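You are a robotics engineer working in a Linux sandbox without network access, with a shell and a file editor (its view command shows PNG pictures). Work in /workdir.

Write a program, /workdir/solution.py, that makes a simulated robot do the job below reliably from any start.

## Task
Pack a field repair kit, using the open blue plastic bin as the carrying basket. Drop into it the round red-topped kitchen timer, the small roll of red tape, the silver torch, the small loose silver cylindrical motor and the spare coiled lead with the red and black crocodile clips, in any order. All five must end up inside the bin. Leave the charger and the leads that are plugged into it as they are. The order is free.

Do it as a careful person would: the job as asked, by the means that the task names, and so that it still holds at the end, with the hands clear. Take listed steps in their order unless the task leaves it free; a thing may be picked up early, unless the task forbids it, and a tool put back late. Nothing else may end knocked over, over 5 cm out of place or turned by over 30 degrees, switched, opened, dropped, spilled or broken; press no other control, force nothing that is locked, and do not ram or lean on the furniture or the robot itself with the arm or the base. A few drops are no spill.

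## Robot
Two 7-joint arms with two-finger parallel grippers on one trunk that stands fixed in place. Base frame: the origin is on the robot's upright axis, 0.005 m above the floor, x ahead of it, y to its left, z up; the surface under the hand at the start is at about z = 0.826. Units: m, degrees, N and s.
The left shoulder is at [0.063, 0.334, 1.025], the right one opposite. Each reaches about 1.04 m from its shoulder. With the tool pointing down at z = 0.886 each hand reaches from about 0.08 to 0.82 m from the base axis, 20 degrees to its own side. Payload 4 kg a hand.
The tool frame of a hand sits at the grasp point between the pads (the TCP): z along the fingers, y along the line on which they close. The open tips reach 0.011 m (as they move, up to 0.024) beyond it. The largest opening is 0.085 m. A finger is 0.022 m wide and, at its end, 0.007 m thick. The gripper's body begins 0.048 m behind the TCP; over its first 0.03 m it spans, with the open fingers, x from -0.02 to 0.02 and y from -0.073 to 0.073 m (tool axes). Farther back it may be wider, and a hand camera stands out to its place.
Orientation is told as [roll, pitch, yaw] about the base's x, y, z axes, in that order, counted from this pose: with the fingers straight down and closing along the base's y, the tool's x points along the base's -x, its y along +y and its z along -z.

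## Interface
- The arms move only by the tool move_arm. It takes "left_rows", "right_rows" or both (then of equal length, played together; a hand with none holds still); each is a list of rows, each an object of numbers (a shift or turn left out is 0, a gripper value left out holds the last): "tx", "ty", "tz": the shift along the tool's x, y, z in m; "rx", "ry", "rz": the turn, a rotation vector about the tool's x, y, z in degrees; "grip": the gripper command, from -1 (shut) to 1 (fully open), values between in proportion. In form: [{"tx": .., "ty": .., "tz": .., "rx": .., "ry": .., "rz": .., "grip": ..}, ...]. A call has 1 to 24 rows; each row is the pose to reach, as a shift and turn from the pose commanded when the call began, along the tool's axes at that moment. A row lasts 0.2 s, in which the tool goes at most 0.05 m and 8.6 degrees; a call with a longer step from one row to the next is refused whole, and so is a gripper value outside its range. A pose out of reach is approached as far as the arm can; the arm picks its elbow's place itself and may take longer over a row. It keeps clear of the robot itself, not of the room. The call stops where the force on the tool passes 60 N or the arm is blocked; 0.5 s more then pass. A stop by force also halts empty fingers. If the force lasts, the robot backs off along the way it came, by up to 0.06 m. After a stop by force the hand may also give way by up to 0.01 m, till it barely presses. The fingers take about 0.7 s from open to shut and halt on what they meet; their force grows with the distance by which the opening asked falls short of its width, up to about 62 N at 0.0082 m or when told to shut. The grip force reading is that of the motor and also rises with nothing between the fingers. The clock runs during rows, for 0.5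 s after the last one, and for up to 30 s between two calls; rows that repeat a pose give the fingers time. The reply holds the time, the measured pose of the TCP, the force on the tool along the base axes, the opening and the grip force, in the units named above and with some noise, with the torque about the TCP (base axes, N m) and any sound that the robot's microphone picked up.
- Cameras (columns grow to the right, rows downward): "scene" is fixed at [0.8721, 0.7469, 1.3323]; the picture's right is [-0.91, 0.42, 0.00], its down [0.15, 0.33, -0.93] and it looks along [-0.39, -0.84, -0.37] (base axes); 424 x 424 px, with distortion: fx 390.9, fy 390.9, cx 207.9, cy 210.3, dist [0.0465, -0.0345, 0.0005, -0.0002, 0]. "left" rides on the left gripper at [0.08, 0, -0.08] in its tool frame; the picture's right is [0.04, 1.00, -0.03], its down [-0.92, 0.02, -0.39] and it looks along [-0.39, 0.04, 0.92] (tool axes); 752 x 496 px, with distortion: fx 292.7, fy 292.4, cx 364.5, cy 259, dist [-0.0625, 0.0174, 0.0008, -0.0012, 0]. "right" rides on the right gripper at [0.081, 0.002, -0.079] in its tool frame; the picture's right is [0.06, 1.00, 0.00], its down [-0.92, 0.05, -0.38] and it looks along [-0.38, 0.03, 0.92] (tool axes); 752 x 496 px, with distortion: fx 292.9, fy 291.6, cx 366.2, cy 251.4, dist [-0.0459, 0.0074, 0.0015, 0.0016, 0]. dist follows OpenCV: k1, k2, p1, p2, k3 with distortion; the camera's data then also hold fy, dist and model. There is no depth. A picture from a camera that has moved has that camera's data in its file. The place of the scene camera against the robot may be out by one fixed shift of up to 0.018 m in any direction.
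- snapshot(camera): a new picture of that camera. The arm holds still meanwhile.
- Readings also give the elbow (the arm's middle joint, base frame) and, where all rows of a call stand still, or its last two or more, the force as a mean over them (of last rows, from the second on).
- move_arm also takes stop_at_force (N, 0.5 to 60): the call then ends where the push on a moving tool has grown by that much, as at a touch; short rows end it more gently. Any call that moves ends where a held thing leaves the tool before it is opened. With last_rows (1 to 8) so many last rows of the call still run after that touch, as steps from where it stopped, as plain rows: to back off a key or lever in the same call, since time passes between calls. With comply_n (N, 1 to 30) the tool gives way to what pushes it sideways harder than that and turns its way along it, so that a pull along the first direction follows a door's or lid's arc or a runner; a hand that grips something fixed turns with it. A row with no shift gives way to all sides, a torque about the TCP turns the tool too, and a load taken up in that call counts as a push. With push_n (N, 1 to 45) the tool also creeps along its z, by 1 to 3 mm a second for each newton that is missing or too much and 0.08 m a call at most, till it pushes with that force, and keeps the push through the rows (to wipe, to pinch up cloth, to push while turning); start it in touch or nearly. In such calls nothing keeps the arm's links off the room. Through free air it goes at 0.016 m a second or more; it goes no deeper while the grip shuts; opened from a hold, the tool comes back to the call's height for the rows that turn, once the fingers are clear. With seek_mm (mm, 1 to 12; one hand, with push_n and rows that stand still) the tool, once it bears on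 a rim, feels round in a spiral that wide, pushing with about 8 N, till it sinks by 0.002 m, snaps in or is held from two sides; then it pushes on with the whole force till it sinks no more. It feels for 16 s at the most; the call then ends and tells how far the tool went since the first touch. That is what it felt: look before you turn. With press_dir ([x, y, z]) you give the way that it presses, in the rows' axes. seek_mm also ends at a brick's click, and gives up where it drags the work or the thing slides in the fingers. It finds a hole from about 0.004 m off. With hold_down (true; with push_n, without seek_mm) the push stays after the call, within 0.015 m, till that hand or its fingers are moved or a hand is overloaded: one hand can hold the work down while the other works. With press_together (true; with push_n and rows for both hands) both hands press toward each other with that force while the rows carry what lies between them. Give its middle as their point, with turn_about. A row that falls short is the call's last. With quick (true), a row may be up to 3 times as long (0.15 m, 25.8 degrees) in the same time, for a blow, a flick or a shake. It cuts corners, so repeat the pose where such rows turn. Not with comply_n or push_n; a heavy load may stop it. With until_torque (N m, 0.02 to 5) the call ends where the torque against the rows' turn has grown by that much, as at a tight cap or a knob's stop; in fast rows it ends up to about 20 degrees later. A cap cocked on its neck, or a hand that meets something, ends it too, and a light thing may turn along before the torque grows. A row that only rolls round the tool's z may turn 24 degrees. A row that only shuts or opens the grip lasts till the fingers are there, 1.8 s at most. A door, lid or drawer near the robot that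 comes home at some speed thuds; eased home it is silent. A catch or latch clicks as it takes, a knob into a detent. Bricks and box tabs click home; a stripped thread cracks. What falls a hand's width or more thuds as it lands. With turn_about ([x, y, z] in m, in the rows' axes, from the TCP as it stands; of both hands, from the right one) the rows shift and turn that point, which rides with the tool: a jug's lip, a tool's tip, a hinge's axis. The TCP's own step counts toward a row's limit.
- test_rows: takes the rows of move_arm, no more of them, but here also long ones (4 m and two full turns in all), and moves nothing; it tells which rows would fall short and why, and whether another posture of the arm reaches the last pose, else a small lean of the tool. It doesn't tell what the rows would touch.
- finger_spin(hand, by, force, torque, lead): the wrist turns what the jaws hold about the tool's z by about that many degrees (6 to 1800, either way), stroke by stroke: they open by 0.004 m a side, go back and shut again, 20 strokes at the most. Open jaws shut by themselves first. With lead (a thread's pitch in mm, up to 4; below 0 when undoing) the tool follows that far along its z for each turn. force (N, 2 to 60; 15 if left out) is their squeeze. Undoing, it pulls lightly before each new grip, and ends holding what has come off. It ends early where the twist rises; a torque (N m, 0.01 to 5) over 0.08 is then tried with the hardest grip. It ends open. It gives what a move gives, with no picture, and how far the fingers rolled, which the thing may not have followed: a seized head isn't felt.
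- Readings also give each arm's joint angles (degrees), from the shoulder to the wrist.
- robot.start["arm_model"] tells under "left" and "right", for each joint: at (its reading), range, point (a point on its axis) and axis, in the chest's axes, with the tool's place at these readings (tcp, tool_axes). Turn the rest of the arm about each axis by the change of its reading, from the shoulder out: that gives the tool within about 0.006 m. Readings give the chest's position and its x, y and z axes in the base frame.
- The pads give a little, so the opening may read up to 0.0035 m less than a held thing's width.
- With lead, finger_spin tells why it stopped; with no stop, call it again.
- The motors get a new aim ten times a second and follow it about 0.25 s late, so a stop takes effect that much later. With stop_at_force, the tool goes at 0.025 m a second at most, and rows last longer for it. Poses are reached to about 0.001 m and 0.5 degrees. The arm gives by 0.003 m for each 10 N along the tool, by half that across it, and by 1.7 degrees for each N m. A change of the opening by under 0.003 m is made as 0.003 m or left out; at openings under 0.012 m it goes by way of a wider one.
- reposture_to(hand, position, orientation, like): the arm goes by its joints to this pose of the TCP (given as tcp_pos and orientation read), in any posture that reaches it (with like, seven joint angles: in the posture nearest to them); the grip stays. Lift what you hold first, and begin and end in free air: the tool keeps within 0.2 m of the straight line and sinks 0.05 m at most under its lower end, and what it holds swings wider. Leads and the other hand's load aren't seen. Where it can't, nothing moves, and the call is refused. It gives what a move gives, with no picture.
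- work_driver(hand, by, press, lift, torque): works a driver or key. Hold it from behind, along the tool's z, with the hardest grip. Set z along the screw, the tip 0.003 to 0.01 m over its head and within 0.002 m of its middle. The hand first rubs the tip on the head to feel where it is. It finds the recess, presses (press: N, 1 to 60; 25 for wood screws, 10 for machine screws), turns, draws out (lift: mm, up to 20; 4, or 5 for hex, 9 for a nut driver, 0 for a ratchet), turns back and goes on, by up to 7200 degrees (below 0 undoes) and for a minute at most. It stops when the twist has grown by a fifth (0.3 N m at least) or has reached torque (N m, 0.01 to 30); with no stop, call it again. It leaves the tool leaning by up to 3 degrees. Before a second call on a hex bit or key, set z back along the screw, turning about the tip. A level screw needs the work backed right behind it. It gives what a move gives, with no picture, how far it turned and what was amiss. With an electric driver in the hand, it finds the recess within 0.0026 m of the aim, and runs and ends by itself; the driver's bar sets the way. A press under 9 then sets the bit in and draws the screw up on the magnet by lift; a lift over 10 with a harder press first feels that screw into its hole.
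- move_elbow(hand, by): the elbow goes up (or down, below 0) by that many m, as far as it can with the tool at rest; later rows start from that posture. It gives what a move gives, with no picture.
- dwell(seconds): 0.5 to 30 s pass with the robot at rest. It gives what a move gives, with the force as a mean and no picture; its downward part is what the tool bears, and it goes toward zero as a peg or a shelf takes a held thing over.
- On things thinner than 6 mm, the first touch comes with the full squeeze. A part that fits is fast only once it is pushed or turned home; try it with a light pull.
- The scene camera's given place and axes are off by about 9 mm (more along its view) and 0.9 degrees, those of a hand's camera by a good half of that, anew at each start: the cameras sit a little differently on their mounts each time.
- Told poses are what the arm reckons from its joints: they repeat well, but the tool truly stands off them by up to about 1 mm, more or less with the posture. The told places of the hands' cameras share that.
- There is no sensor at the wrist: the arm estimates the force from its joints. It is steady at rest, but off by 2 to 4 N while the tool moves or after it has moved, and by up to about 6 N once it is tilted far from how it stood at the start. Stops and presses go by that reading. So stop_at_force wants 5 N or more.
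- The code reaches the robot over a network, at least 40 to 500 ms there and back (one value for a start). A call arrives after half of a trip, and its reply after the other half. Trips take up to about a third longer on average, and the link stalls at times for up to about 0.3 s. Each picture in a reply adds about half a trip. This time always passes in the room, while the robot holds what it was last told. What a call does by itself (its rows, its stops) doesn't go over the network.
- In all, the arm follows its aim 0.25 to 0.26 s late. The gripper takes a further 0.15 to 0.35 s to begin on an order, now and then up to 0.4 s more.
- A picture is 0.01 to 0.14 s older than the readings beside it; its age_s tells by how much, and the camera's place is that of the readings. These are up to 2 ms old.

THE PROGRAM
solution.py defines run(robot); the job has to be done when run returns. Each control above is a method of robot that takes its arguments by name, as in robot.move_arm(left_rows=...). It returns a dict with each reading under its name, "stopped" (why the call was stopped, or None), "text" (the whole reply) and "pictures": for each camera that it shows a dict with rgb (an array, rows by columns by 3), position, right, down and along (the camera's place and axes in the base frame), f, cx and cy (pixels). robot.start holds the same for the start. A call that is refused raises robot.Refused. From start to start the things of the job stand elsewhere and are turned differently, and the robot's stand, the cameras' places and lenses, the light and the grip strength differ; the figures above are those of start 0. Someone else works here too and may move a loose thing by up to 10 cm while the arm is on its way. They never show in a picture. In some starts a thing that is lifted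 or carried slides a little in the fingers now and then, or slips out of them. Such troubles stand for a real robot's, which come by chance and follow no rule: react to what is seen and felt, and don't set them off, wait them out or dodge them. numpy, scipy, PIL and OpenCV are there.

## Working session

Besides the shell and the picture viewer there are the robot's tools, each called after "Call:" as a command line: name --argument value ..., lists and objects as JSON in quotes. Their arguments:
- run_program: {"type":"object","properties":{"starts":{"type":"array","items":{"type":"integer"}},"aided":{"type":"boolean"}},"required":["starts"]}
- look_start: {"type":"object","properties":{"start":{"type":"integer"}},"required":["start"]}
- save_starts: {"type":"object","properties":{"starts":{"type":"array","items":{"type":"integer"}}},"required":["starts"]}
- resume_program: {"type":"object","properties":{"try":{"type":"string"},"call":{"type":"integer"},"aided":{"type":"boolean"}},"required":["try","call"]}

Start 0 reads:
t: 0.0
left_tcp_pos: [0.3669, 0.082, 1.1423]
left_orientation: [0.0, 0.0, 0.0]
left_force: [0.0, 0.0, 0.0]
left_moment: [0.0, 0.0, 0.0]
left_opening: 0.0853
left_gripper_force: 0.1
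left_joint angles: [37.8, 11.1, -1.2, 76.3, 0.2, 92.6, 141.0]
left_elbow: [0.127, 0.2851, 1.438]
right_tcp_pos: [0.3121, -0.2092, 1.2434]
right_orientation: [0.0, 0.0, 0.2]
right_force: [0.0, 0.0, 0.0]
right_moment: [0.0, 0.0, 0.0]
right_opening: 0.0853
right_gripper_force: 0.1
right_joint angles: [82.4, -5.5, 50.0, 73.3, 4.5, 110.2, 149.2]
right_elbow: [0.063, -0.3658, 1.4441]
chest position: [-0.0001, 0.0001, 1.0246]
chest axes: [[1.0, -0.0001, 0.0], [0.0001, 1.0, 0.0], [0.0, 0.0, 1.0]]
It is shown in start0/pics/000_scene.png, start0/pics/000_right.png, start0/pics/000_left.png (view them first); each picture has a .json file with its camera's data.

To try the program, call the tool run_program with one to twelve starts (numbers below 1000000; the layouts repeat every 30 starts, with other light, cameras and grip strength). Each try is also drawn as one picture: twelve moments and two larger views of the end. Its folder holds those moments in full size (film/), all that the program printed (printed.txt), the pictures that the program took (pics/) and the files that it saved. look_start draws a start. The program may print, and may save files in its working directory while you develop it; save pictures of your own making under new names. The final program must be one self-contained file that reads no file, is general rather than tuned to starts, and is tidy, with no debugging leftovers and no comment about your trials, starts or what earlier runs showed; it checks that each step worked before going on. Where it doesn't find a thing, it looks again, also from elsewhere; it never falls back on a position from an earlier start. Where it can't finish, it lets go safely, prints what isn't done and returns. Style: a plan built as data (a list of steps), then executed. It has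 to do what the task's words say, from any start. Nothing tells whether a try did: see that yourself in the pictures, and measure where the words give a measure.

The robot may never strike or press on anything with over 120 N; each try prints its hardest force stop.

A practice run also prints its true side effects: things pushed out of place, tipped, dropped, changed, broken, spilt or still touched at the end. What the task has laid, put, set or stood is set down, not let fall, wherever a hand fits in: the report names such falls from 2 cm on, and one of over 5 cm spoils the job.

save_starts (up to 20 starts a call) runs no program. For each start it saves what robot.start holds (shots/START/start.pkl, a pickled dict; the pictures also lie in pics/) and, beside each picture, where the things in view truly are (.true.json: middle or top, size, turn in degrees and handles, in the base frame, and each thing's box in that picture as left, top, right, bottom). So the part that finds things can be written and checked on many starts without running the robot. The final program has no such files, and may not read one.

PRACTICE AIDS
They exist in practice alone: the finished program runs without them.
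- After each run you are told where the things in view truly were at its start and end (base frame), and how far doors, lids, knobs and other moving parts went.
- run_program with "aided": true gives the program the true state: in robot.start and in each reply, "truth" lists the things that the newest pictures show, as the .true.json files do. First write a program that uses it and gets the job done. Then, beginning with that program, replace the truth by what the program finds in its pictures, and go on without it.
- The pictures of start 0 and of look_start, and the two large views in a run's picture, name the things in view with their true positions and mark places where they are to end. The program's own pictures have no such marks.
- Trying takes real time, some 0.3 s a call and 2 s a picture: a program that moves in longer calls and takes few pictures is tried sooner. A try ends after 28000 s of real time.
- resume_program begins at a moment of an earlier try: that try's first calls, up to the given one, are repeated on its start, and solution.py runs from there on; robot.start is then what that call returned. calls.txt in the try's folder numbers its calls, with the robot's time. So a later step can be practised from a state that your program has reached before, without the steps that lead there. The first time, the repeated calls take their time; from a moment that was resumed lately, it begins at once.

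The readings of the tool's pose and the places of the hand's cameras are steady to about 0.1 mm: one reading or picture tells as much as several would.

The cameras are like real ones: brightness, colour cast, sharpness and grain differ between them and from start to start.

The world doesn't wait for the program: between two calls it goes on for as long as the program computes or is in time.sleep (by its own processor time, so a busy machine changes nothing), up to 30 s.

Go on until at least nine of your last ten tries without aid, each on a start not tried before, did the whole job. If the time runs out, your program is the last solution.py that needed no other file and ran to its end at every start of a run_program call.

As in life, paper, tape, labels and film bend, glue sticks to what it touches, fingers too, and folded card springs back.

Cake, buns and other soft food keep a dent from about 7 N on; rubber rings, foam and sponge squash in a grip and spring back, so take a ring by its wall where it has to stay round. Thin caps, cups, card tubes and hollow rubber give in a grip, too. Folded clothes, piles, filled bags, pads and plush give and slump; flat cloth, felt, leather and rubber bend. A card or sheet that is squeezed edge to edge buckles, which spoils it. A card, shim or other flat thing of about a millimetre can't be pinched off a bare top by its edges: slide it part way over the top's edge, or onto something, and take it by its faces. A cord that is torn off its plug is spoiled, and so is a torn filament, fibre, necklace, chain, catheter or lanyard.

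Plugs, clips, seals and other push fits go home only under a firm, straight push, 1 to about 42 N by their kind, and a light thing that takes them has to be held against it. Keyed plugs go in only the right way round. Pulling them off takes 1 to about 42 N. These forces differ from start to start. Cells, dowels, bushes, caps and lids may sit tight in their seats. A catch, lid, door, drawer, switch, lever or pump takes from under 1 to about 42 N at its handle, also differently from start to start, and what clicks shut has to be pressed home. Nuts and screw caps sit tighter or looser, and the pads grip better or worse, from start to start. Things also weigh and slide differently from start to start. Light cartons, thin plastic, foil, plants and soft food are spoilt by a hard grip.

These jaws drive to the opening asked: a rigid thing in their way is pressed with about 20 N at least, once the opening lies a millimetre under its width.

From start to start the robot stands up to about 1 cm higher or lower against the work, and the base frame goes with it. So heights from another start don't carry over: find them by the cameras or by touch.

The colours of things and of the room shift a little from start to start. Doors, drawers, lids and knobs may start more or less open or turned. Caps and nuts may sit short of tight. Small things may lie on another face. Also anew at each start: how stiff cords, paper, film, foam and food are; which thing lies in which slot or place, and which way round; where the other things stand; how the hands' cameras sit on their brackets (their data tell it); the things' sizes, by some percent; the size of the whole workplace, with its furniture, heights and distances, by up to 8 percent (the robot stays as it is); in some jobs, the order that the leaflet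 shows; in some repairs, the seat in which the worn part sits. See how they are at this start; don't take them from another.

```bash
cd /workdir && ls -laR . | head -50 && cat start0/pics/*.json && nproc && free -g && python3 -c "import cv2, numpy, scipy; print(cv2.__version__, numpy.__version__, scipy.__version__)"; pip list 2>/dev/null
```

```text
.:
total 16
drwxr-xr-x  4 agent agent 4096 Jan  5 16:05 .
drwxr-xr-x 22 root  root  4096 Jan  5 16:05 ..
drwxr-xr-x  2 agent agent 4096 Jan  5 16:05 pics
drwxr-xr-x  3 agent agent 4096 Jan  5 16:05 start0

./pics:
total 8
drwxr-xr-x 2 agent agent 4096 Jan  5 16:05 .
drwxr-xr-x 4 agent agent 4096 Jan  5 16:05 ..

./start0:
total 12
drwxr-xr-x 3 agent agent 4096 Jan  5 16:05 .
drwxr-xr-x 4 agent agent 4096 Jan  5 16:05 ..
drwxr-xr-x 2 agent agent 4096 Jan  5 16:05 pics

./start0/pics:
total 1232
drwxr-xr-x 2 agent agent   4096 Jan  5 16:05 .
drwxr-xr-x 3 agent agent   4096 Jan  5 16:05 ..
-rw-r--r-- 1 agent agent    277 Jan  1  1970 000_left.json
-rw-r--r-- 1 agent agent 435977 Jan  1  1970 000_left.png
-rw-r--r-- 1 agent agent    276 Jan  1  1970 000_right.json
-rw-r--r-- 1 agent agent 506998 Jan  1  1970 000_right.png
-rw-r--r-- 1 agent agent    277 Jan  1  1970 000_scene.json
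-rw-r--r-- 1 agent agent 292054 Jan  1  1970 000_scene.png
{"position": [0.2874, 0.0835, 1.2219], "right": [-0.0383, 0.9989, 0.0298], "down": [0.9223, 0.0239, 0.3857], "along": [0.3846, 0.0423, -0.9221], "f": 292.7, "cx": 364.5, "cy": 259.0, "fy": 292.4, "dist": [-0.0625, 0.0174, 0.0008, -0.0012, 0], "model": "radial", "age_s": 0.045}{"position": [0.2291, -0.2083, 1.3223], "right": [-0.0588, 0.9982, 0.0027], "down": [0.922, 0.0533, 0.3836], "along": [0.3828, 0.0251, -0.9235], "f": 292.9, "cx": 366.2, "cy": 251.4, "fy": 291.6, "dist": [-0.0459, 0.0074, 0.0015, 0.0016, 0], "model": "radial", "age_s": 0.055}{"position": [0.8721, 0.7469, 1.3323], "right": [-0.9072, 0.4207, 0.0], "down": [0.1547, 0.3337, -0.9299], "along": [-0.3912, -0.8436, -0.3678], "f": 390.9, "cx": 207.9, "cy": 210.3, "fy": 390.9, "dist": [0.0465, -0.0345, 0.0005, -0.0002, 0], "model": "radial", "age_s": 0.103}2
               total        used        free      shared  buff/cache   available
Mem:               3           0           3           0           0           3
Swap:              0           0           0
4.12.0 2.3.5 1.16.1
```

View /workdir/start0/pics/000_scene.png

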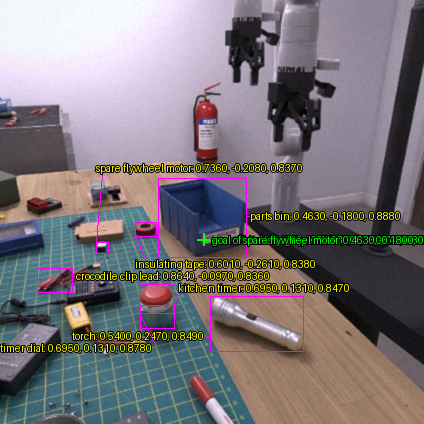

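View /workdir/start0/pics/000_right.png

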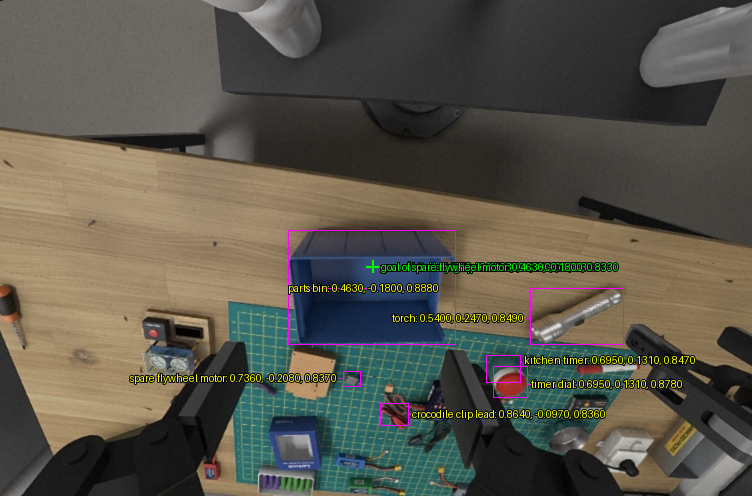

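View /workdir/start0/pics/000_left.png

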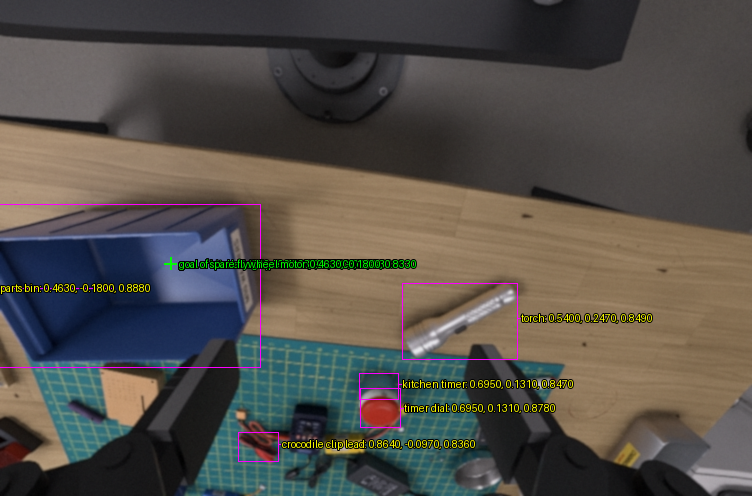

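Call:
save_starts --starts '[0,1,2,3,4,5,6,7,8,9,10,11,12,13,14,15,16,17,18,19]'

```text
shots/0: start.pkl, pics/000_scene.true.json, pics/000_right.true.json, pics/000_left.true.json
shots/1: start.pkl, pics/000_scene.true.json, pics/000_right.true.json, pics/000_left.true.json
shots/2: start.pkl, pics/000_scene.true.json, pics/000_right.true.json, pics/000_left.true.json
shots/3: start.pkl, pics/000_scene.true.json, pics/000_right.true.json, pics/000_left.true.json
shots/4: start.pkl, pics/000_scene.true.json, pics/000_right.true.json, pics/000_left.true.json
shots/5: start.pkl, pics/000_scene.true.json, pics/000_right.true.json, pics/000_left.true.json
shots/6: start.pkl, pics/000_scene.true.json, pics/000_right.true.json, pics/000_left.true.json
shots/7: start.pkl, pics/000_scene.true.json, pics/000_right.true.json, pics/000_left.true.json
shots/8: start.pkl, pics/000_scene.true.json, pics/000_right.true.json, pics/000_left.true.json
shots/9: start.pkl, pics/000_scene.true.json, pics/000_right.true.json, pics/000_left.true.json
shots/10: start.pkl, pics/000_scene.true.json, pics/000_right.true.json, pics/000_left.true.json
shots/11: start.pkl, pics/000_scene.true.json, pics/000_right.true.json, pics/000_left.true.json
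shots/12: start.pkl, pics/000_scene.true.json, pics/000_right.true.json, pics/000_left.true.json
shots/13: start.pkl, pics/000_scene.true.json, pics/000_right.true.json, pics/000_left.true.json
shots/14: start.pkl, pics/000_scene.true.json, pics/000_right.true.json, pics/000_left.true.json
shots/15: start.pkl, pics/000_scene.true.json, pics/000_right.true.json, pics/000_left.true.json
shots/16: start.pkl, pics/000_scene.true.json, pics/000_right.true.json, pics/000_left.true.json
shots/17: start.pkl, pics/000_scene.true.json, pics/000_right.true.json, pics/000_left.true.json
shots/18: start.pkl, pics/000_scene.true.json, pics/000_right.true.json, pics/000_left.true.json
shots/19: start.pkl, pics/000_scene.true.json, pics/000_right.true.json, pics/000_left.true.json
```

```bash
cd /workdir && cat > tab.py <<'E'
import json,glob,pickle,sys
for s in sorted(int(p.split('/')[1]) for p in glob.glob('shots/*')):
    T={}
    for f in glob.glob(f'shots/{s}/pics/*.true.json'):
        for t in json.load(open(f))['things']: T[t['name']]=t
    d=pickle.load(open(f'shots/{s}/start.pkl','rb'))
    print(s,d['left_tcp_pos'],d['right_tcp_pos'],d['pictures']['scene']['position'])
    for n in sorted(T):
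        t=T[n]
        print('   %-22s'%n,t['centre'],t.get('size'),t.get('yaw'),t.get('tilt'),t.get('foot_top_z'),t.get('now',''))
E
python3 tab.py
python3 -c "
from PIL import Image
for c,(w,h),n in (('scene',(424,424),4),):
    im=Image.new('RGB',(w*4,h*3))
    for s in range(12):
        im.paste(Image.open(f'shots/{s}/pics/000_{c}.png'),(w*(s%4),h*(s//4)))
    im.save('/tmp/m.png')
"
```

```text
0 [0.3669, 0.082, 1.1423] [0.3121, -0.2092, 1.2434] [0.8721 0.7469 1.3323]
   crocodile clip lead    [0.864, -0.097, 0.836] [0.08, 0.076, 0.017] -96.0 0 [0.827, 0.844] 
   insulating tape        [0.601, -0.261, 0.838] [0.061, 0.061, 0.019] 109.0 0 [0.829, 0.847] 
   kitchen timer          [0.695, 0.131, 0.847] [0.064, 0.064, 0.036] 140.0 0 [0.829, 0.864] 
   parts bin              [0.463, -0.18, 0.888] [0.155, 0.239, 0.126] -177.0 0 [0.825, 0.951] 
   spare flywheel motor   [0.736, -0.208, 0.837] [0.036, 0.022, 0.016] 67.0 0 [0.829, 0.845] 
   timer dial             [0.695, 0.131, 0.878] None None None None 0.0
   torch                  [0.54, 0.247, 0.849] [0.178, 0.047, 0.047] -58.0 0 [0.825, 0.873] 
1 [0.4483, 0.1023, 1.106] [0.3882, -0.2466, 1.184] [ 0.9266 -0.7829  1.2261]
   charge current dial    [0.644, 0.009, 0.81] None None None None 50.0
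   crocodile clip lead    [0.738, -0.076, 0.786] [0.074, 0.071, 0.015] -87.0 0 [0.778, 0.794] 
   insulating tape        [0.564, -0.414, 0.789] [0.058, 0.058, 0.018] 161.0 0 [0.78, 0.797] 
   kitchen timer          [0.549, -0.007, 0.796] [0.06, 0.06, 0.033] 14.0 0 [0.78, 0.813] 
   parts bin              [0.372, -0.092, 0.834] [0.144, 0.216, 0.115] 173.0 0 [0.777, 0.892] 
   spare flywheel motor   [0.593, -0.121, 0.787] [0.035, 0.021, 0.016] -175.0 0 [0.78, 0.795] 
   timer dial             [0.549, -0.007, 0.826] None None None None 0.0
   torch                  [0.36, 0.239, 0.8] [0.172, 0.046, 0.046] -50.0 0 [0.777, 0.822] 
   yellow pack balance plug [0.646, 0.173, 0.782] [0.012, 0.005, 0.007] 7.0 92 [0.78, 0.785] 
   yellow pack black balance wire [0.654, 0.135, 0.781] None None None None 
   yellow pack black wire [0.644, 0.141, 0.785] None None None None 
   yellow pack main plug  [0.593, 0.165, 0.784] [0.015, 0.008, 0.02] 74.0 91 [0.78, 0.788] 
   yellow pack red balance wire [0.659, 0.137, 0.781] None None None None 
   yellow pack red wire   [0.646, 0.144, 0.785] None None None None 
   yellow pack white balance wire [0.657, 0.136, 0.781] None None None None 
   yellow pack yellow balance wire [0.656, 0.136, 0.781] None None None None 
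2 [0.3656, 0.0885, 1.166] [0.3881, -0.245, 1.1368] [0.7134 0.7184 1.4002]
   crocodile clip lead    [0.832, -0.17, 0.832] [0.079, 0.076, 0.017] -94.0 0 [0.823, 0.84] 
   dart magazine          [0.695, -0.372, 0.836] [0.091, 0.116, 0.022] -100.0 0 [0.825, 0.847] 
   insulating tape        [0.677, -0.51, 0.834] [0.064, 0.064, 0.02] 150.0 0 [0.825, 0.844] 
   kitchen timer          [0.625, 0.151, 0.842] [0.064, 0.064, 0.036] 119.0 0 [0.825, 0.86] 
   parts bin              [0.377, -0.196, 0.884] [0.146, 0.249, 0.124] 5.0 0 [0.822, 0.946] 
   spare flywheel motor   [0.701, -0.295, 0.832] [0.033, 0.02, 0.015] 77.0 0 [0.825, 0.84] 
   timer dial             [0.625, 0.151, 0.874] None None None None 0.0
   torch                  [0.441, 0.196, 0.845] [0.173, 0.046, 0.046] -87.0 0 [0.822, 0.868] 
3 [0.3648, 0.0924, 1.2022] [0.3398, -0.1607, 1.2303] [ 0.7805 -0.8811  1.3322]
   crocodile clip lead    [0.931, -0.065, 0.883] [0.083, 0.079, 0.017] -96.0 0 [0.874, 0.891] 
   insulating tape        [0.674, -0.404, 0.886] [0.068, 0.068, 0.021] -174.0 0 [0.875, 0.896] 
   kitchen timer          [0.727, 0.045, 0.894] [0.067, 0.067, 0.037] -23.0 0 [0.875, 0.913] 
   parts bin              [0.473, -0.139, 0.941] [0.164, 0.236, 0.139] -85.0 0 [0.872, 1.011] 
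   spare flywheel motor   [0.758, -0.105, 0.883] [0.034, 0.02, 0.015] -75.0 0 [0.875, 0.89] 
   torch                  [0.631, 0.415, 0.895] [0.172, 0.046, 0.046] 93.0 0 [0.872, 0.918] 
4 [0.5438, -0.0027, 1.058] [0.4125, -0.3553, 1.115] [0.946  0.3963 1.28  ]
   balance charger        [0.703, -0.091, 0.772] [0.055, 0.095, 0.026] -99.0 0 [0.758, 0.785] 
   charge current dial    [0.686, -0.088, 0.788] None None None None 50.0
   crocodile clip lead    [0.765, -0.183, 0.765] [0.072, 0.069, 0.015] -96.0 0 [0.757, 0.772] 
   insulating tape        [0.542, -0.449, 0.767] [0.058, 0.058, 0.018] 26.0 0 [0.758, 0.776] 
   kitchen timer          [0.61, -0.052, 0.775] [0.058, 0.058, 0.032] -126.0 0 [0.758, 0.791] 
   parts bin              [0.359, -0.18, 0.811] [0.134, 0.226, 0.111] 175.0 0 [0.756, 0.867] 
   spare flywheel motor   [0.688, -0.282, 0.766] [0.032, 0.019, 0.014] 47.0 0 [0.758, 0.773] 
   timer dial             [0.61, -0.052, 0.803] None None None None 0.0
   torch                  [0.434, 0.025, 0.776] [0.155, 0.041, 0.041] -115.0 0 [0.756, 0.797] 
   yellow pack black balance wire [0.714, 0.032, 0.76] None None None None 
   yellow pack black wire [0.705, 0.039, 0.764] None None None None 
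   yellow pack main plug  [0.659, 0.069, 0.762] [0.015, 0.008, 0.019] 65.0 91 [0.758, 0.766] 
   yellow pack red balance wire [0.719, 0.033, 0.76] None None None None 
   yellow pack red wire   [0.708, 0.041, 0.764] None None None None 
   yellow pack white balance wire [0.717, 0.033, 0.76] None None None None 
   yellow pack yellow balance wire [0.715, 0.033, 0.76] None None None None 
5 [0.3612, 0.1053, 1.187] [0.3745, -0.267, 1.1865] [0.7522 0.7349 1.4657]
   crocodile clip lead    [0.832, -0.165, 0.878] [0.083, 0.079, 0.017] -94.0 0 [0.87, 0.887] 
   dart magazine          [0.69, -0.377, 0.882] [0.095, 0.121, 0.023] -99.0 0 [0.871, 0.894] 
   insulating tape        [0.555, -0.489, 0.881] [0.068, 0.068, 0.021] -37.0 0 [0.871, 0.892] 
   kitchen timer          [0.63, 0.183, 0.889] [0.067, 0.067, 0.037] 33.0 0 [0.871, 0.908] 
   parts bin              [0.372, -0.21, 0.932] [0.157, 0.26, 0.128] -139.0 0 [0.868, 0.996] 
   spare flywheel motor   [0.623, -0.161, 0.879] [0.035, 0.021, 0.016] 56.0 0 [0.871, 0.887] 
   timer dial             [0.63, 0.183, 0.922] None None None None 0.0
   torch                  [0.388, 0.239, 0.892] [0.186, 0.05, 0.05] 37.0 0 [0.868, 0.917] 
6 [0.3443, 0.1516, 1.1814] [0.3592, -0.1115, 1.1821] [ 0.9483 -0.779   1.2862]
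   crocodile clip lead    [0.824, -0.002, 0.87] [0.082, 0.078, 0.017] -87.0 0 [0.861, 0.878] 
   insulating tape        [0.642, -0.36, 0.873] [0.071, 0.071, 0.022] 38.0 0 [0.862, 0.884] 
   kitchen timer          [0.594, 0.231, 0.881] [0.066, 0.066, 0.037] 7.0 0 [0.862, 0.899] 
   parts bin              [0.396, -0.051, 0.925] [0.16, 0.243, 0.132] 99.0 0 [0.859, 0.991] 
   spare flywheel motor   [0.58, -0.042, 0.871] [0.038, 0.022, 0.017] -8.0 0 [0.862, 0.879] 
   timer dial             [0.594, 0.231, 0.913] None None None None 0.0
   torch                  [0.482, 0.261, 0.884] [0.19, 0.051, 0.05] -81.0 0 [0.859, 0.91] 
7 [0.3609, 0.1059, 1.1564] [0.405, -0.2172, 1.1565] [ 0.2124 -0.7651  1.3383]
   crocodile clip lead    [0.842, -0.148, 0.844] [0.079, 0.076, 0.017] -95.0 0 [0.836, 0.852] 
   dart magazine          [0.703, -0.35, 0.848] [0.091, 0.116, 0.022] -100.0 0 [0.837, 0.859] 
   insulating tape        [0.576, -0.34, 0.847] [0.064, 0.064, 0.02] -45.0 0 [0.837, 0.857] 
   kitchen timer          [0.653, 0.021, 0.855] [0.064, 0.064, 0.036] 113.0 0 [0.837, 0.873] 
   parts bin              [0.417, -0.109, 0.9] [0.159, 0.245, 0.132] -166.0 0 [0.834, 0.965] 
   spare flywheel motor   [0.754, -0.225, 0.844] [0.033, 0.019, 0.015] -65.0 0 [0.837, 0.852] 
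   timer dial             [0.653, 0.021, 0.886] None None None None 0.0
   torch                  [0.524, 0.283, 0.856] [0.167, 0.045, 0.044] 93.0 0 [0.834, 0.878] 
8 [0.4326, 0.1558, 1.0955] [0.4016, -0.2238, 1.1578] [0.836  0.6605 1.2237]
   balance charger        [0.676, 0.093, 0.768] [0.056, 0.097, 0.027] -91.0 0 [0.755, 0.781] 
   charge current dial    [0.658, 0.094, 0.785] None None None None 50.0
   crocodile clip lead    [0.75, 0.009, 0.761] [0.073, 0.07, 0.015] -88.0 0 [0.754, 0.769] 
   insulating tape        [0.539, -0.321, 0.763] [0.055, 0.055, 0.017] -58.0 0 [0.755, 0.772] 
   kitchen timer          [0.529, 0.229, 0.771] [0.059, 0.059, 0.033] 85.0 0 [0.755, 0.788] 
   parts bin              [0.382, -0.086, 0.808] [0.135, 0.227, 0.112] 164.0 0 [0.752, 0.864] 
   spare flywheel motor   [0.536, -0.113, 0.762] [0.031, 0.019, 0.014] 84.0 0 [0.755, 0.769] 
   timer dial             [0.529, 0.229, 0.8] None None None None 0.0
   torch                  [0.316, 0.167, 0.773] [0.155, 0.041, 0.041] 175.0 0 [0.752, 0.793] 
   yellow pack balance plug [0.664, 0.255, 0.757] [0.012, 0.005, 0.007] 6.0 92 [0.755, 0.76] 
   yellow pack black balance wire [0.67, 0.219, 0.756] None None None None 
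   yellow pack black wire [0.661, 0.224, 0.76] None None None None 
   yellow pack main plug  [0.611, 0.248, 0.759] [0.015, 0.008, 0.019] 73.0 91 [0.755, 0.763] 
   yellow pack red balance wire [0.675, 0.22, 0.756] None None None None 
   yellow pack red wire   [0.663, 0.227, 0.76] None None None None 
   yellow pack white balance wire [0.674, 0.219, 0.756] None None None None 
9 [0.3468, 0.1451, 1.1856] [0.4008, -0.2256, 1.1387] [ 0.9011 -0.7647  1.24  ]
   crocodile clip lead    [0.782, 0.007, 0.832] [0.079, 0.076, 0.017] -91.0 0 [0.824, 0.841] 
   dart magazine          [0.656, -0.204, 0.836] [0.091, 0.116, 0.022] -96.0 0 [0.825, 0.848] 
   insulating tape        [0.607, -0.335, 0.835] [0.063, 0.063, 0.019] -68.0 0 [0.825, 0.844] 
   kitchen timer          [0.605, 0.093, 0.843] [0.064, 0.064, 0.036] 61.0 0 [0.825, 0.861] 
   left flywheel          [0.633, -0.466, 0.872] None None None None 0.0
   lower feed lip         [0.721, -0.212, 0.827] None None None None -0.0
   magazine follower      [0.706, -0.21, 0.836] None None None None -0.0
   parts bin              [0.337, -0.177, 0.885] [0.159, 0.228, 0.125] 155.0 0 [0.822, 0.947] 
   rev button             [0.58, -0.523, 0.854] None None None None -0.0
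   spare flywheel motor   [0.536, -0.007, 0.832] [0.032, 0.019, 0.014] 140.0 0 [0.825, 0.84] 
   timer dial             [0.605, 0.093, 0.875] None None None None 0.0
   torch                  [0.387, 0.242, 0.846] [0.183, 0.049, 0.049] 160.0 0 [0.822, 0.871] 
   upper feed lip         [0.721, -0.212, 0.845] None None None None -0.0
10 [0.367, 0.0823, 1.1618] [0.3701, -0.2724, 1.1619] [0.8228 0.6804 1.3467]
   charge current dial    [0.681, 0.017, 0.873] None None None None 50.0
   crocodile clip lead    [0.774, -0.086, 0.846] [0.081, 0.077, 0.017] -94.0 0 [0.838, 0.855] 
   dart magazine          [0.636, -0.294, 0.851] [0.092, 0.118, 0.023] -99.0 0 [0.839, 0.862] 
   insulating tape        [0.537, -0.408, 0.849] [0.065, 0.065, 0.02] 78.0 0 [0.839, 0.859] 
   kitchen timer          [0.577, 0.061, 0.857] [0.065, 0.065, 0.036] 150.0 0 [0.839, 0.875] 
   parts bin              [0.33, -0.201, 0.904] [0.162, 0.254, 0.135] -18.0 0 [0.836, 0.971] 
   spare flywheel motor   [0.531, -0.102, 0.847] [0.034, 0.02, 0.015] 53.0 0 [0.839, 0.855] 
   timer dial             [0.577, 0.061, 0.889] None None None None 0.0
   torch                  [0.282, 0.186, 0.859] [0.173, 0.046, 0.046] -119.0 0 [0.836, 0.882] 
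   yellow pack main plug  [0.644, 0.192, 0.844] [0.016, 0.009, 0.021] 67.0 91 [0.839, 0.848] 
11 [0.3629, 0.0991, 1.1763] [0.3215, -0.1948, 1.2023] [0.9962 1.1361 1.4257]
   charge current dial    [0.702, 0.05, 0.89] None None None None 50.0
   crocodile clip lead    [0.796, -0.053, 0.864] [0.081, 0.078, 0.017] -93.0 0 [0.855, 0.872] 
   insulating tape        [0.549, -0.374, 0.866] [0.061, 0.061, 0.019] 58.0 0 [0.857, 0.875] 
   kitchen timer          [0.585, -0.067, 0.875] [0.066, 0.066, 0.037] 43.0 0 [0.857, 0.893] 
   parts bin              [0.383, 0.092, 0.919] [0.159, 0.256, 0.132] -103.0 0 [0.853, 0.985] 
   spare flywheel motor   [0.63, -0.179, 0.865] [0.038, 0.023, 0.017] 140.0 0 [0.857, 0.873] 
   timer dial             [0.585, -0.067, 0.907] None None None None 0.0
   torch                  [0.301, 0.346, 0.879] [0.191, 0.051, 0.051] 58.0 0 [0.853, 0.904] 
12 [0.4013, 0.2252, 1.1722] [0.3526, -0.1307, 1.1719] [0.3464 0.94   1.3914]
   charge current dial    [0.724, 0.158, 0.884] None None None None 50.0
   crocodile clip lead    [0.831, 0.07, 0.858] [0.081, 0.077, 0.017] -85.0 0 [0.85, 0.866] 
   insulating tape        [0.687, -0.312, 0.861] [0.064, 0.064, 0.02] 87.0 0 [0.851, 0.87] 
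   kitchen timer          [0.595, 0.167, 0.869] [0.065, 0.065, 0.036] 149.0 0 [0.851, 0.887] 
   parts bin              [0.373, -0.002, 0.914] [0.149, 0.244, 0.133] 165.0 0 [0.848, 0.981] 
   spare flywheel motor   [0.582, 0.039, 0.859] [0.037, 0.022, 0.017] 135.0 0 [0.851, 0.867] 
   timer dial             [0.595, 0.167, 0.901] None None None None 0.0
   torch                  [0.427, 0.406, 0.869] [0.163, 0.043, 0.043] 112.0 0 [0.848, 0.891] 
   yellow pack main plug  [0.662, 0.326, 0.855] [0.016, 0.009, 0.021] 76.0 91 [0.851, 0.86] 
13 [0.4515, 0.0852, 1.1201] [0.3953, -0.2358, 1.1739] [1.0122 0.4445 1.3327]
   charge current dial    [0.705, -0.032, 0.796] None None None None 50.0
   crocodile clip lead    [0.787, -0.127, 0.772] [0.073, 0.07, 0.015] -95.0 0 [0.765, 0.78] 
   insulating tape        [0.609, -0.43, 0.774] [0.056, 0.056, 0.017] -123.0 0 [0.766, 0.783] 
   kitchen timer          [0.592, 0.149, 0.782] [0.059, 0.059, 0.033] 130.0 0 [0.766, 0.799] 
   marker pen             [0.617, 0.309, 0.774] [0.129, 0.019, 0.017] -83.0 0 [0.766, 0.783] 
   parts bin              [0.376, -0.19, 0.824] [0.136, 0.22, 0.122] 15.0 0 [0.763, 0.885] 
   spare flywheel motor   [0.637, -0.145, 0.773] [0.031, 0.019, 0.014] 172.0 0 [0.766, 0.78] 
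   timer dial             [0.592, 0.149, 0.811] None None None None 0.0
   torch                  [0.349, 0.086, 0.784] [0.16, 0.043, 0.042] 43.0 0 [0.763, 0.805] 
   yellow pack black wire [0.723, 0.098, 0.771] None None None None 
   yellow pack main plug  [0.676, 0.128, 0.77] [0.015, 0.008, 0.019] 66.0 91 [0.766, 0.774] 
   yellow pack red wire   [0.726, 0.101, 0.771] None None None None 
14 [0.4457, 0.1134, 1.0946] [0.4099, -0.2083, 1.1501] [0.9802 0.6248 1.2937]
   balance charger        [0.766, 0.031, 0.795] [0.057, 0.099, 0.027] -100.0 0 [0.782, 0.809] 
   charge current dial    [0.748, 0.035, 0.813] None None None None 50.0
   crocodile clip lead    [0.829, -0.065, 0.788] [0.075, 0.071, 0.016] -96.0 0 [0.781, 0.796] 
   insulating tape        [0.62, -0.092, 0.792] [0.064, 0.064, 0.02] -135.0 0 [0.782, 0.801] 
   kitchen timer          [0.653, 0.065, 0.798] [0.06, 0.06, 0.033] 82.0 0 [0.782, 0.815] 
   parts bin              [0.44, -0.098, 0.841] [0.148, 0.212, 0.125] -16.0 0 [0.779, 0.903] 
   spare flywheel motor   [0.711, -0.168, 0.789] [0.033, 0.02, 0.015] 12.0 0 [0.782, 0.796] 
   timer dial             [0.653, 0.065, 0.828] None None None None 0.0
   torch                  [0.521, 0.164, 0.8] [0.157, 0.042, 0.042] -32.0 0 [0.779, 0.821] 
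   yellow pack black wire [0.769, 0.166, 0.787] None None None None 
   yellow pack main plug  [0.722, 0.198, 0.786] [0.015, 0.008, 0.02] 64.0 91 [0.782, 0.79] 
15 [0.3278, 0.1842, 1.1867] [0.3636, -0.0969, 1.2224] [ 0.6005 -0.7728  1.3548]
   crocodile clip lead    [0.891, -0.04, 0.877] [0.083, 0.079, 0.017] -91.0 0 [0.869, 0.886] 
   insulating tape        [0.629, -0.258, 0.88] [0.064, 0.064, 0.02] -140.0 0 [0.87, 0.89] 
   kitchen timer          [0.661, 0.251, 0.889] [0.067, 0.067, 0.037] 66.0 0 [0.87, 0.907] 
   parts bin              [0.409, -0.059, 0.931] [0.166, 0.24, 0.129] 10.0 0 [0.867, 0.996] 
   spare flywheel motor   [0.716, -0.081, 0.879] [0.038, 0.023, 0.017] -161.0 0 [0.87, 0.887] 
   timer dial             [0.661, 0.251, 0.921] None None None None 0.0
   torch                  [0.504, 0.37, 0.889] [0.167, 0.044, 0.044] 95.0 0 [0.867, 0.911] 
16 [0.444, 0.119, 1.1293] [0.4073, -0.2122, 1.1716] [ 0.1239 -0.8841  1.1875]
   crocodile clip lead    [0.837, -0.108, 0.78] [0.074, 0.07, 0.015] -92.0 0 [0.772, 0.787] 
   insulating tape        [0.657, -0.423, 0.782] [0.058, 0.058, 0.018] 139.0 0 [0.773, 0.791] 
   kitchen timer          [0.668, 0.081, 0.79] [0.059, 0.059, 0.033] -42.0 0 [0.773, 0.806] 
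   marker pen             [0.643, 0.32, 0.782] [0.129, 0.02, 0.017] -80.0 0 [0.773, 0.79] 
   parts bin              [0.412, -0.216, 0.831] [0.139, 0.222, 0.121] 177.0 0 [0.77, 0.891] 
   spare flywheel motor   [0.611, -0.151, 0.781] [0.034, 0.02, 0.015] 71.0 0 [0.773, 0.788] 
   timer dial             [0.668, 0.081, 0.819] None None None None 0.0
   torch                  [0.445, 0.179, 0.792] [0.162, 0.043, 0.043] 131.0 0 [0.77, 0.813] 
   yellow pack main plug  [0.712, 0.142, 0.777] [0.015, 0.008, 0.02] 69.0 91 [0.773, 0.781] 
17 [0.3543, 0.1275, 1.1665] [0.3614, -0.102, 1.1956] [0.8199 0.8797 1.3436]
   crocodile clip lead    [0.763, 0.001, 0.784] [0.074, 0.071, 0.016] -91.0 0 [0.776, 0.792] 
   insulating tape        [0.54, -0.3, 0.787] [0.061, 0.061, 0.019] 155.0 0 [0.777, 0.796] 
   kitchen timer          [0.575, 0.14, 0.794] [0.06, 0.06, 0.033] 24.0 0 [0.777, 0.811] 
   parts bin              [0.38, -0.081, 0.836] [0.148, 0.225, 0.124] -171.0 0 [0.774, 0.898] 
   spare flywheel motor   [0.557, -0.093, 0.784] [0.031, 0.018, 0.014] -8.0 0 [0.777, 0.791] 
   timer dial             [0.575, 0.14, 0.823] None None None None 0.0
   torch                  [0.448, 0.465, 0.796] [0.164, 0.044, 0.044] -135.0 0 [0.774, 0.818] 
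18 [0.4551, 0.064, 1.0951] [0.4179, -0.348, 1.0965] [ 0.5763 -0.9735  1.2142]
   charge current dial    [0.63, -0.104, 0.777] None None None None 50.0
   crocodile clip lead    [0.707, -0.2, 0.753] [0.072, 0.069, 0.015] -97.0 0 [0.746, 0.761] 
   dart magazine          [0.574, -0.379, 0.757] [0.082, 0.105, 0.02] -102.0 0 [0.747, 0.767] 
   insulating tape        [0.471, -0.488, 0.756] [0.061, 0.061, 0.019] -106.0 0 [0.747, 0.765] 
   kitchen timer          [0.526, -0.113, 0.763] [0.058, 0.058, 0.032] -65.0 0 [0.747, 0.779] 
   magazine follower      [0.619, -0.388, 0.757] None None None None -0.0
   marker pen             [0.553, 0.233, 0.755] [0.127, 0.019, 0.017] -85.0 0 [0.747, 0.764] 
   parts bin              [0.304, -0.13, 0.8] [0.139, 0.213, 0.112] 174.0 0 [0.744, 0.856] 
   spare flywheel motor   [0.565, -0.214, 0.754] [0.033, 0.02, 0.015] 92.0 0 [0.747, 0.761] 
   timer dial             [0.526, -0.113, 0.792] None None None None 0.0
   torch                  [0.396, 0.209, 0.764] [0.152, 0.04, 0.04] 24.0 0 [0.744, 0.784] 
   upper feed lip         [0.633, -0.392, 0.765] None None None None -0.0
   yellow pack balance plug [0.659, 0.053, 0.749] [0.012, 0.005, 0.007] -2.0 92 [0.747, 0.752] 
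   yellow pack black wire [0.651, 0.023, 0.752] None None None None 
   yellow pack main plug  [0.606, 0.054, 0.751] [0.015, 0.008, 0.019] 64.0 91 [0.747, 0.755] 
   yellow pack red wire   [0.654, 0.026, 0.752] None None None None 
19 [0.4547, 0.4479, 1.157] [0.3744, -0.0326, 1.0811] [0.4657 0.9336 1.3381]
   cell button            [0.587, 0.563, 0.796] None None None None -0.0
   cell checker           [0.597, 0.579, 0.788] [0.077, 0.054, 0.015] -78.0 0 [0.78, 0.795] 
   crocodile clip lead    [0.739, 0.158, 0.787] [0.074, 0.071, 0.016] -84.0 0 [0.779, 0.794] 
   dart magazine          [0.648, -0.052, 0.79] [0.085, 0.108, 0.021] -89.0 0 [0.78, 0.801] 
   insulating tape        [0.574, -0.177, 0.789] [0.062, 0.062, 0.019] -103.0 0 [0.78, 0.799] 
   kitchen timer          [0.498, 0.366, 0.797] [0.06, 0.06, 0.033] -99.0 0 [0.78, 0.813] 
   marker pen             [0.483, 0.556, 0.789] [0.13, 0.02, 0.017] -72.0 0 [0.78, 0.797] 
   parts bin              [0.319, 0.116, 0.834] [0.149, 0.233, 0.113] -167.0 0 [0.777, 0.89] 
   spare flywheel motor   [0.608, 0.149, 0.787] [0.031, 0.019, 0.014] -76.0 0 [0.78, 0.794] 
   timer dial             [0.498, 0.366, 0.826] None None None None 0.0
   torch                  [0.26, 0.393, 0.8] [0.172, 0.046, 0.046] 105.0 0 [0.777, 0.823] 
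   yellow pack balance plug [0.631, 0.4, 0.782] [0.012, 0.005, 0.008] 11.0 92 [0.78, 0.785] 
   yellow pack black balance wire [0.641, 0.364, 0.781] None None None None 
   yellow pack black wire [0.631, 0.369, 0.785] None None None None 
   yellow pack main plug  [0.578, 0.389, 0.784] [0.015, 0.008, 0.02] 77.0 91 [0.78, 0.788] 
   yellow pack red wire   [0.633, 0.372, 0.785] None None None None 
```

View /tmp/m.png

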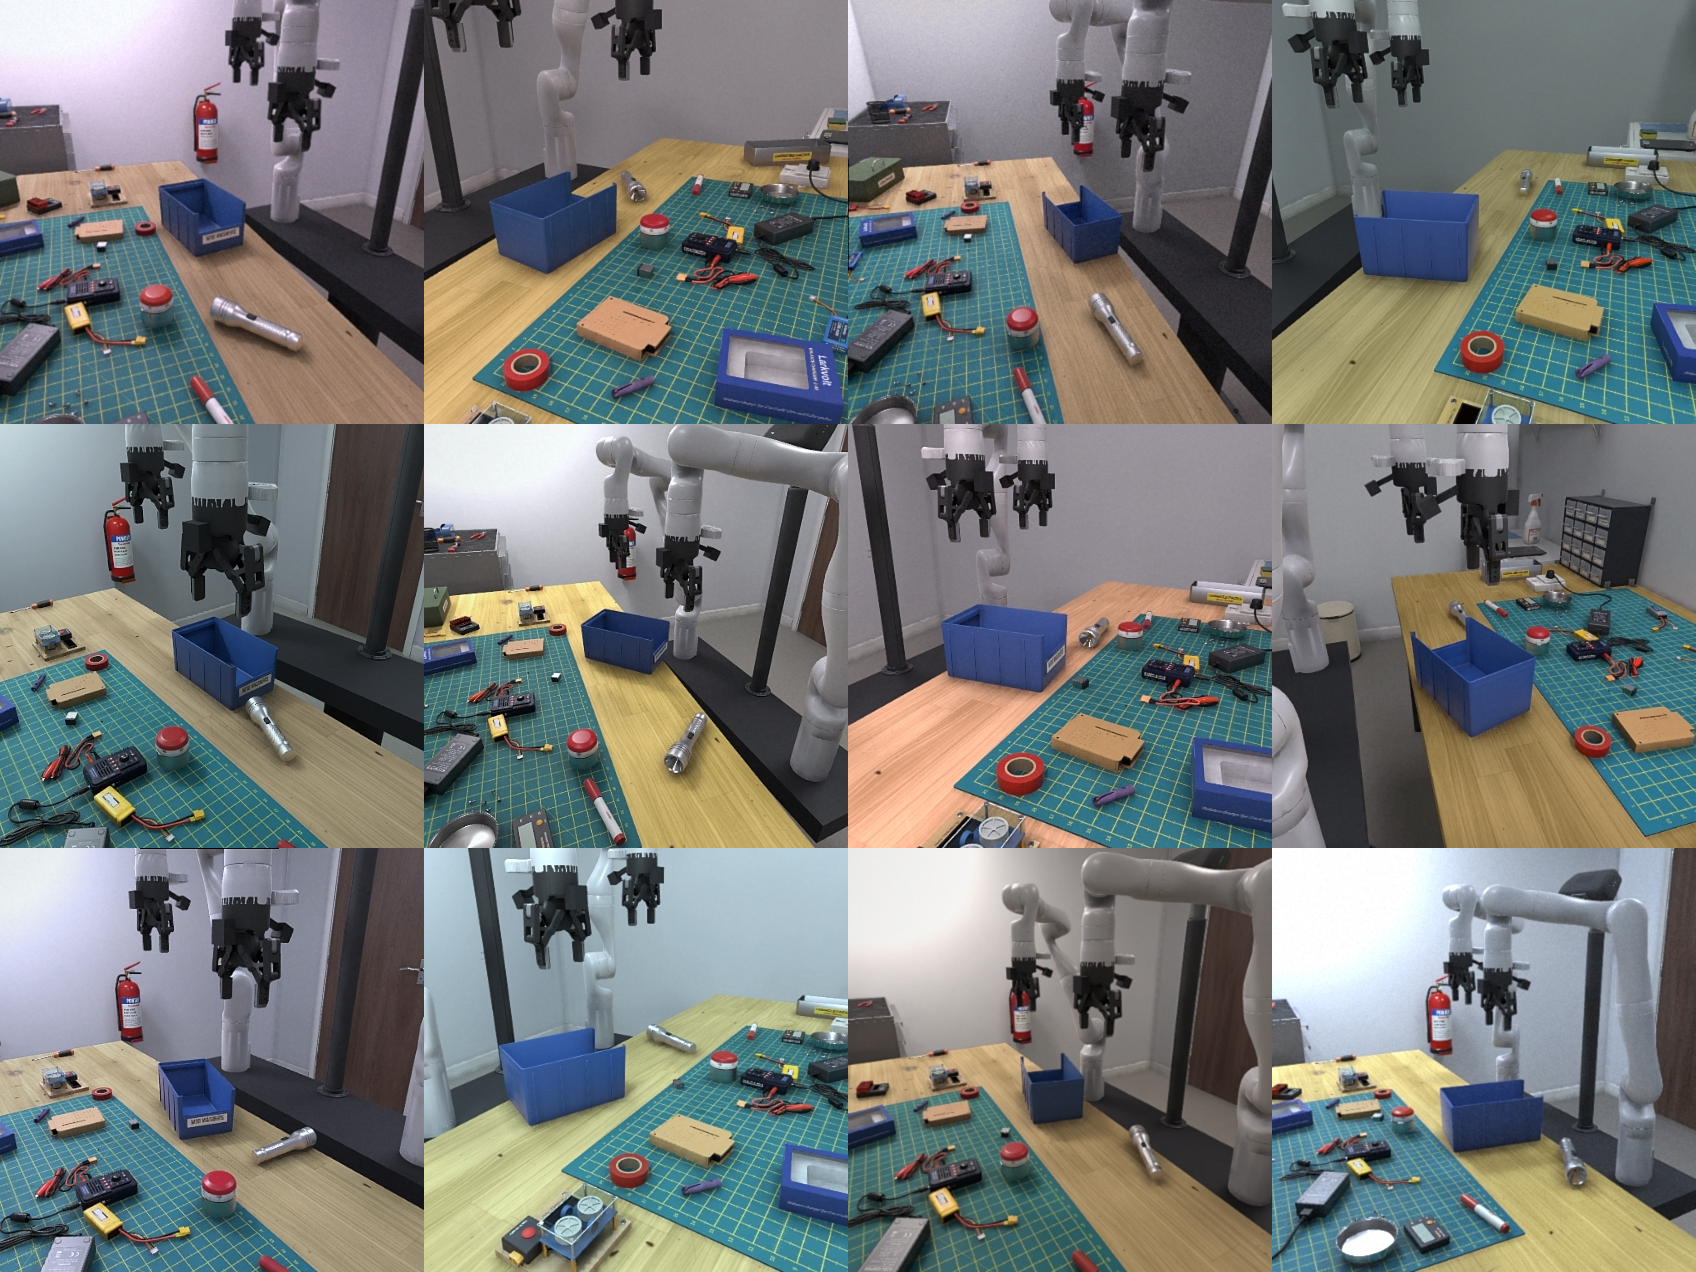

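```bash
cd /workdir && python3 -c "
from PIL import Image
w,h=752,496
im=Image.new('RGB',(w*2,h*3))
for i,s in enumerate((1,3,4)):
  for j,c in enumerate(('right','left')):
    im.paste(Image.open(f'shots/{s}/pics/000_{c}.png'),(w*j,h*i))
im.save('/tmp/m.png')
"; python3 -c "
import pkgutil
print([m.name for m in pkgutil.iter_modules() if 'site-packages' in str(m.module_finder.path)])"
```

```text
['OpenGL', 'PIL', 'absl', 'etils', 'fsspec', 'glfw', 'importlib_resources', 'mujoco', 'numpy', 'scipy', 'typing_extensions', 'zipp']
```

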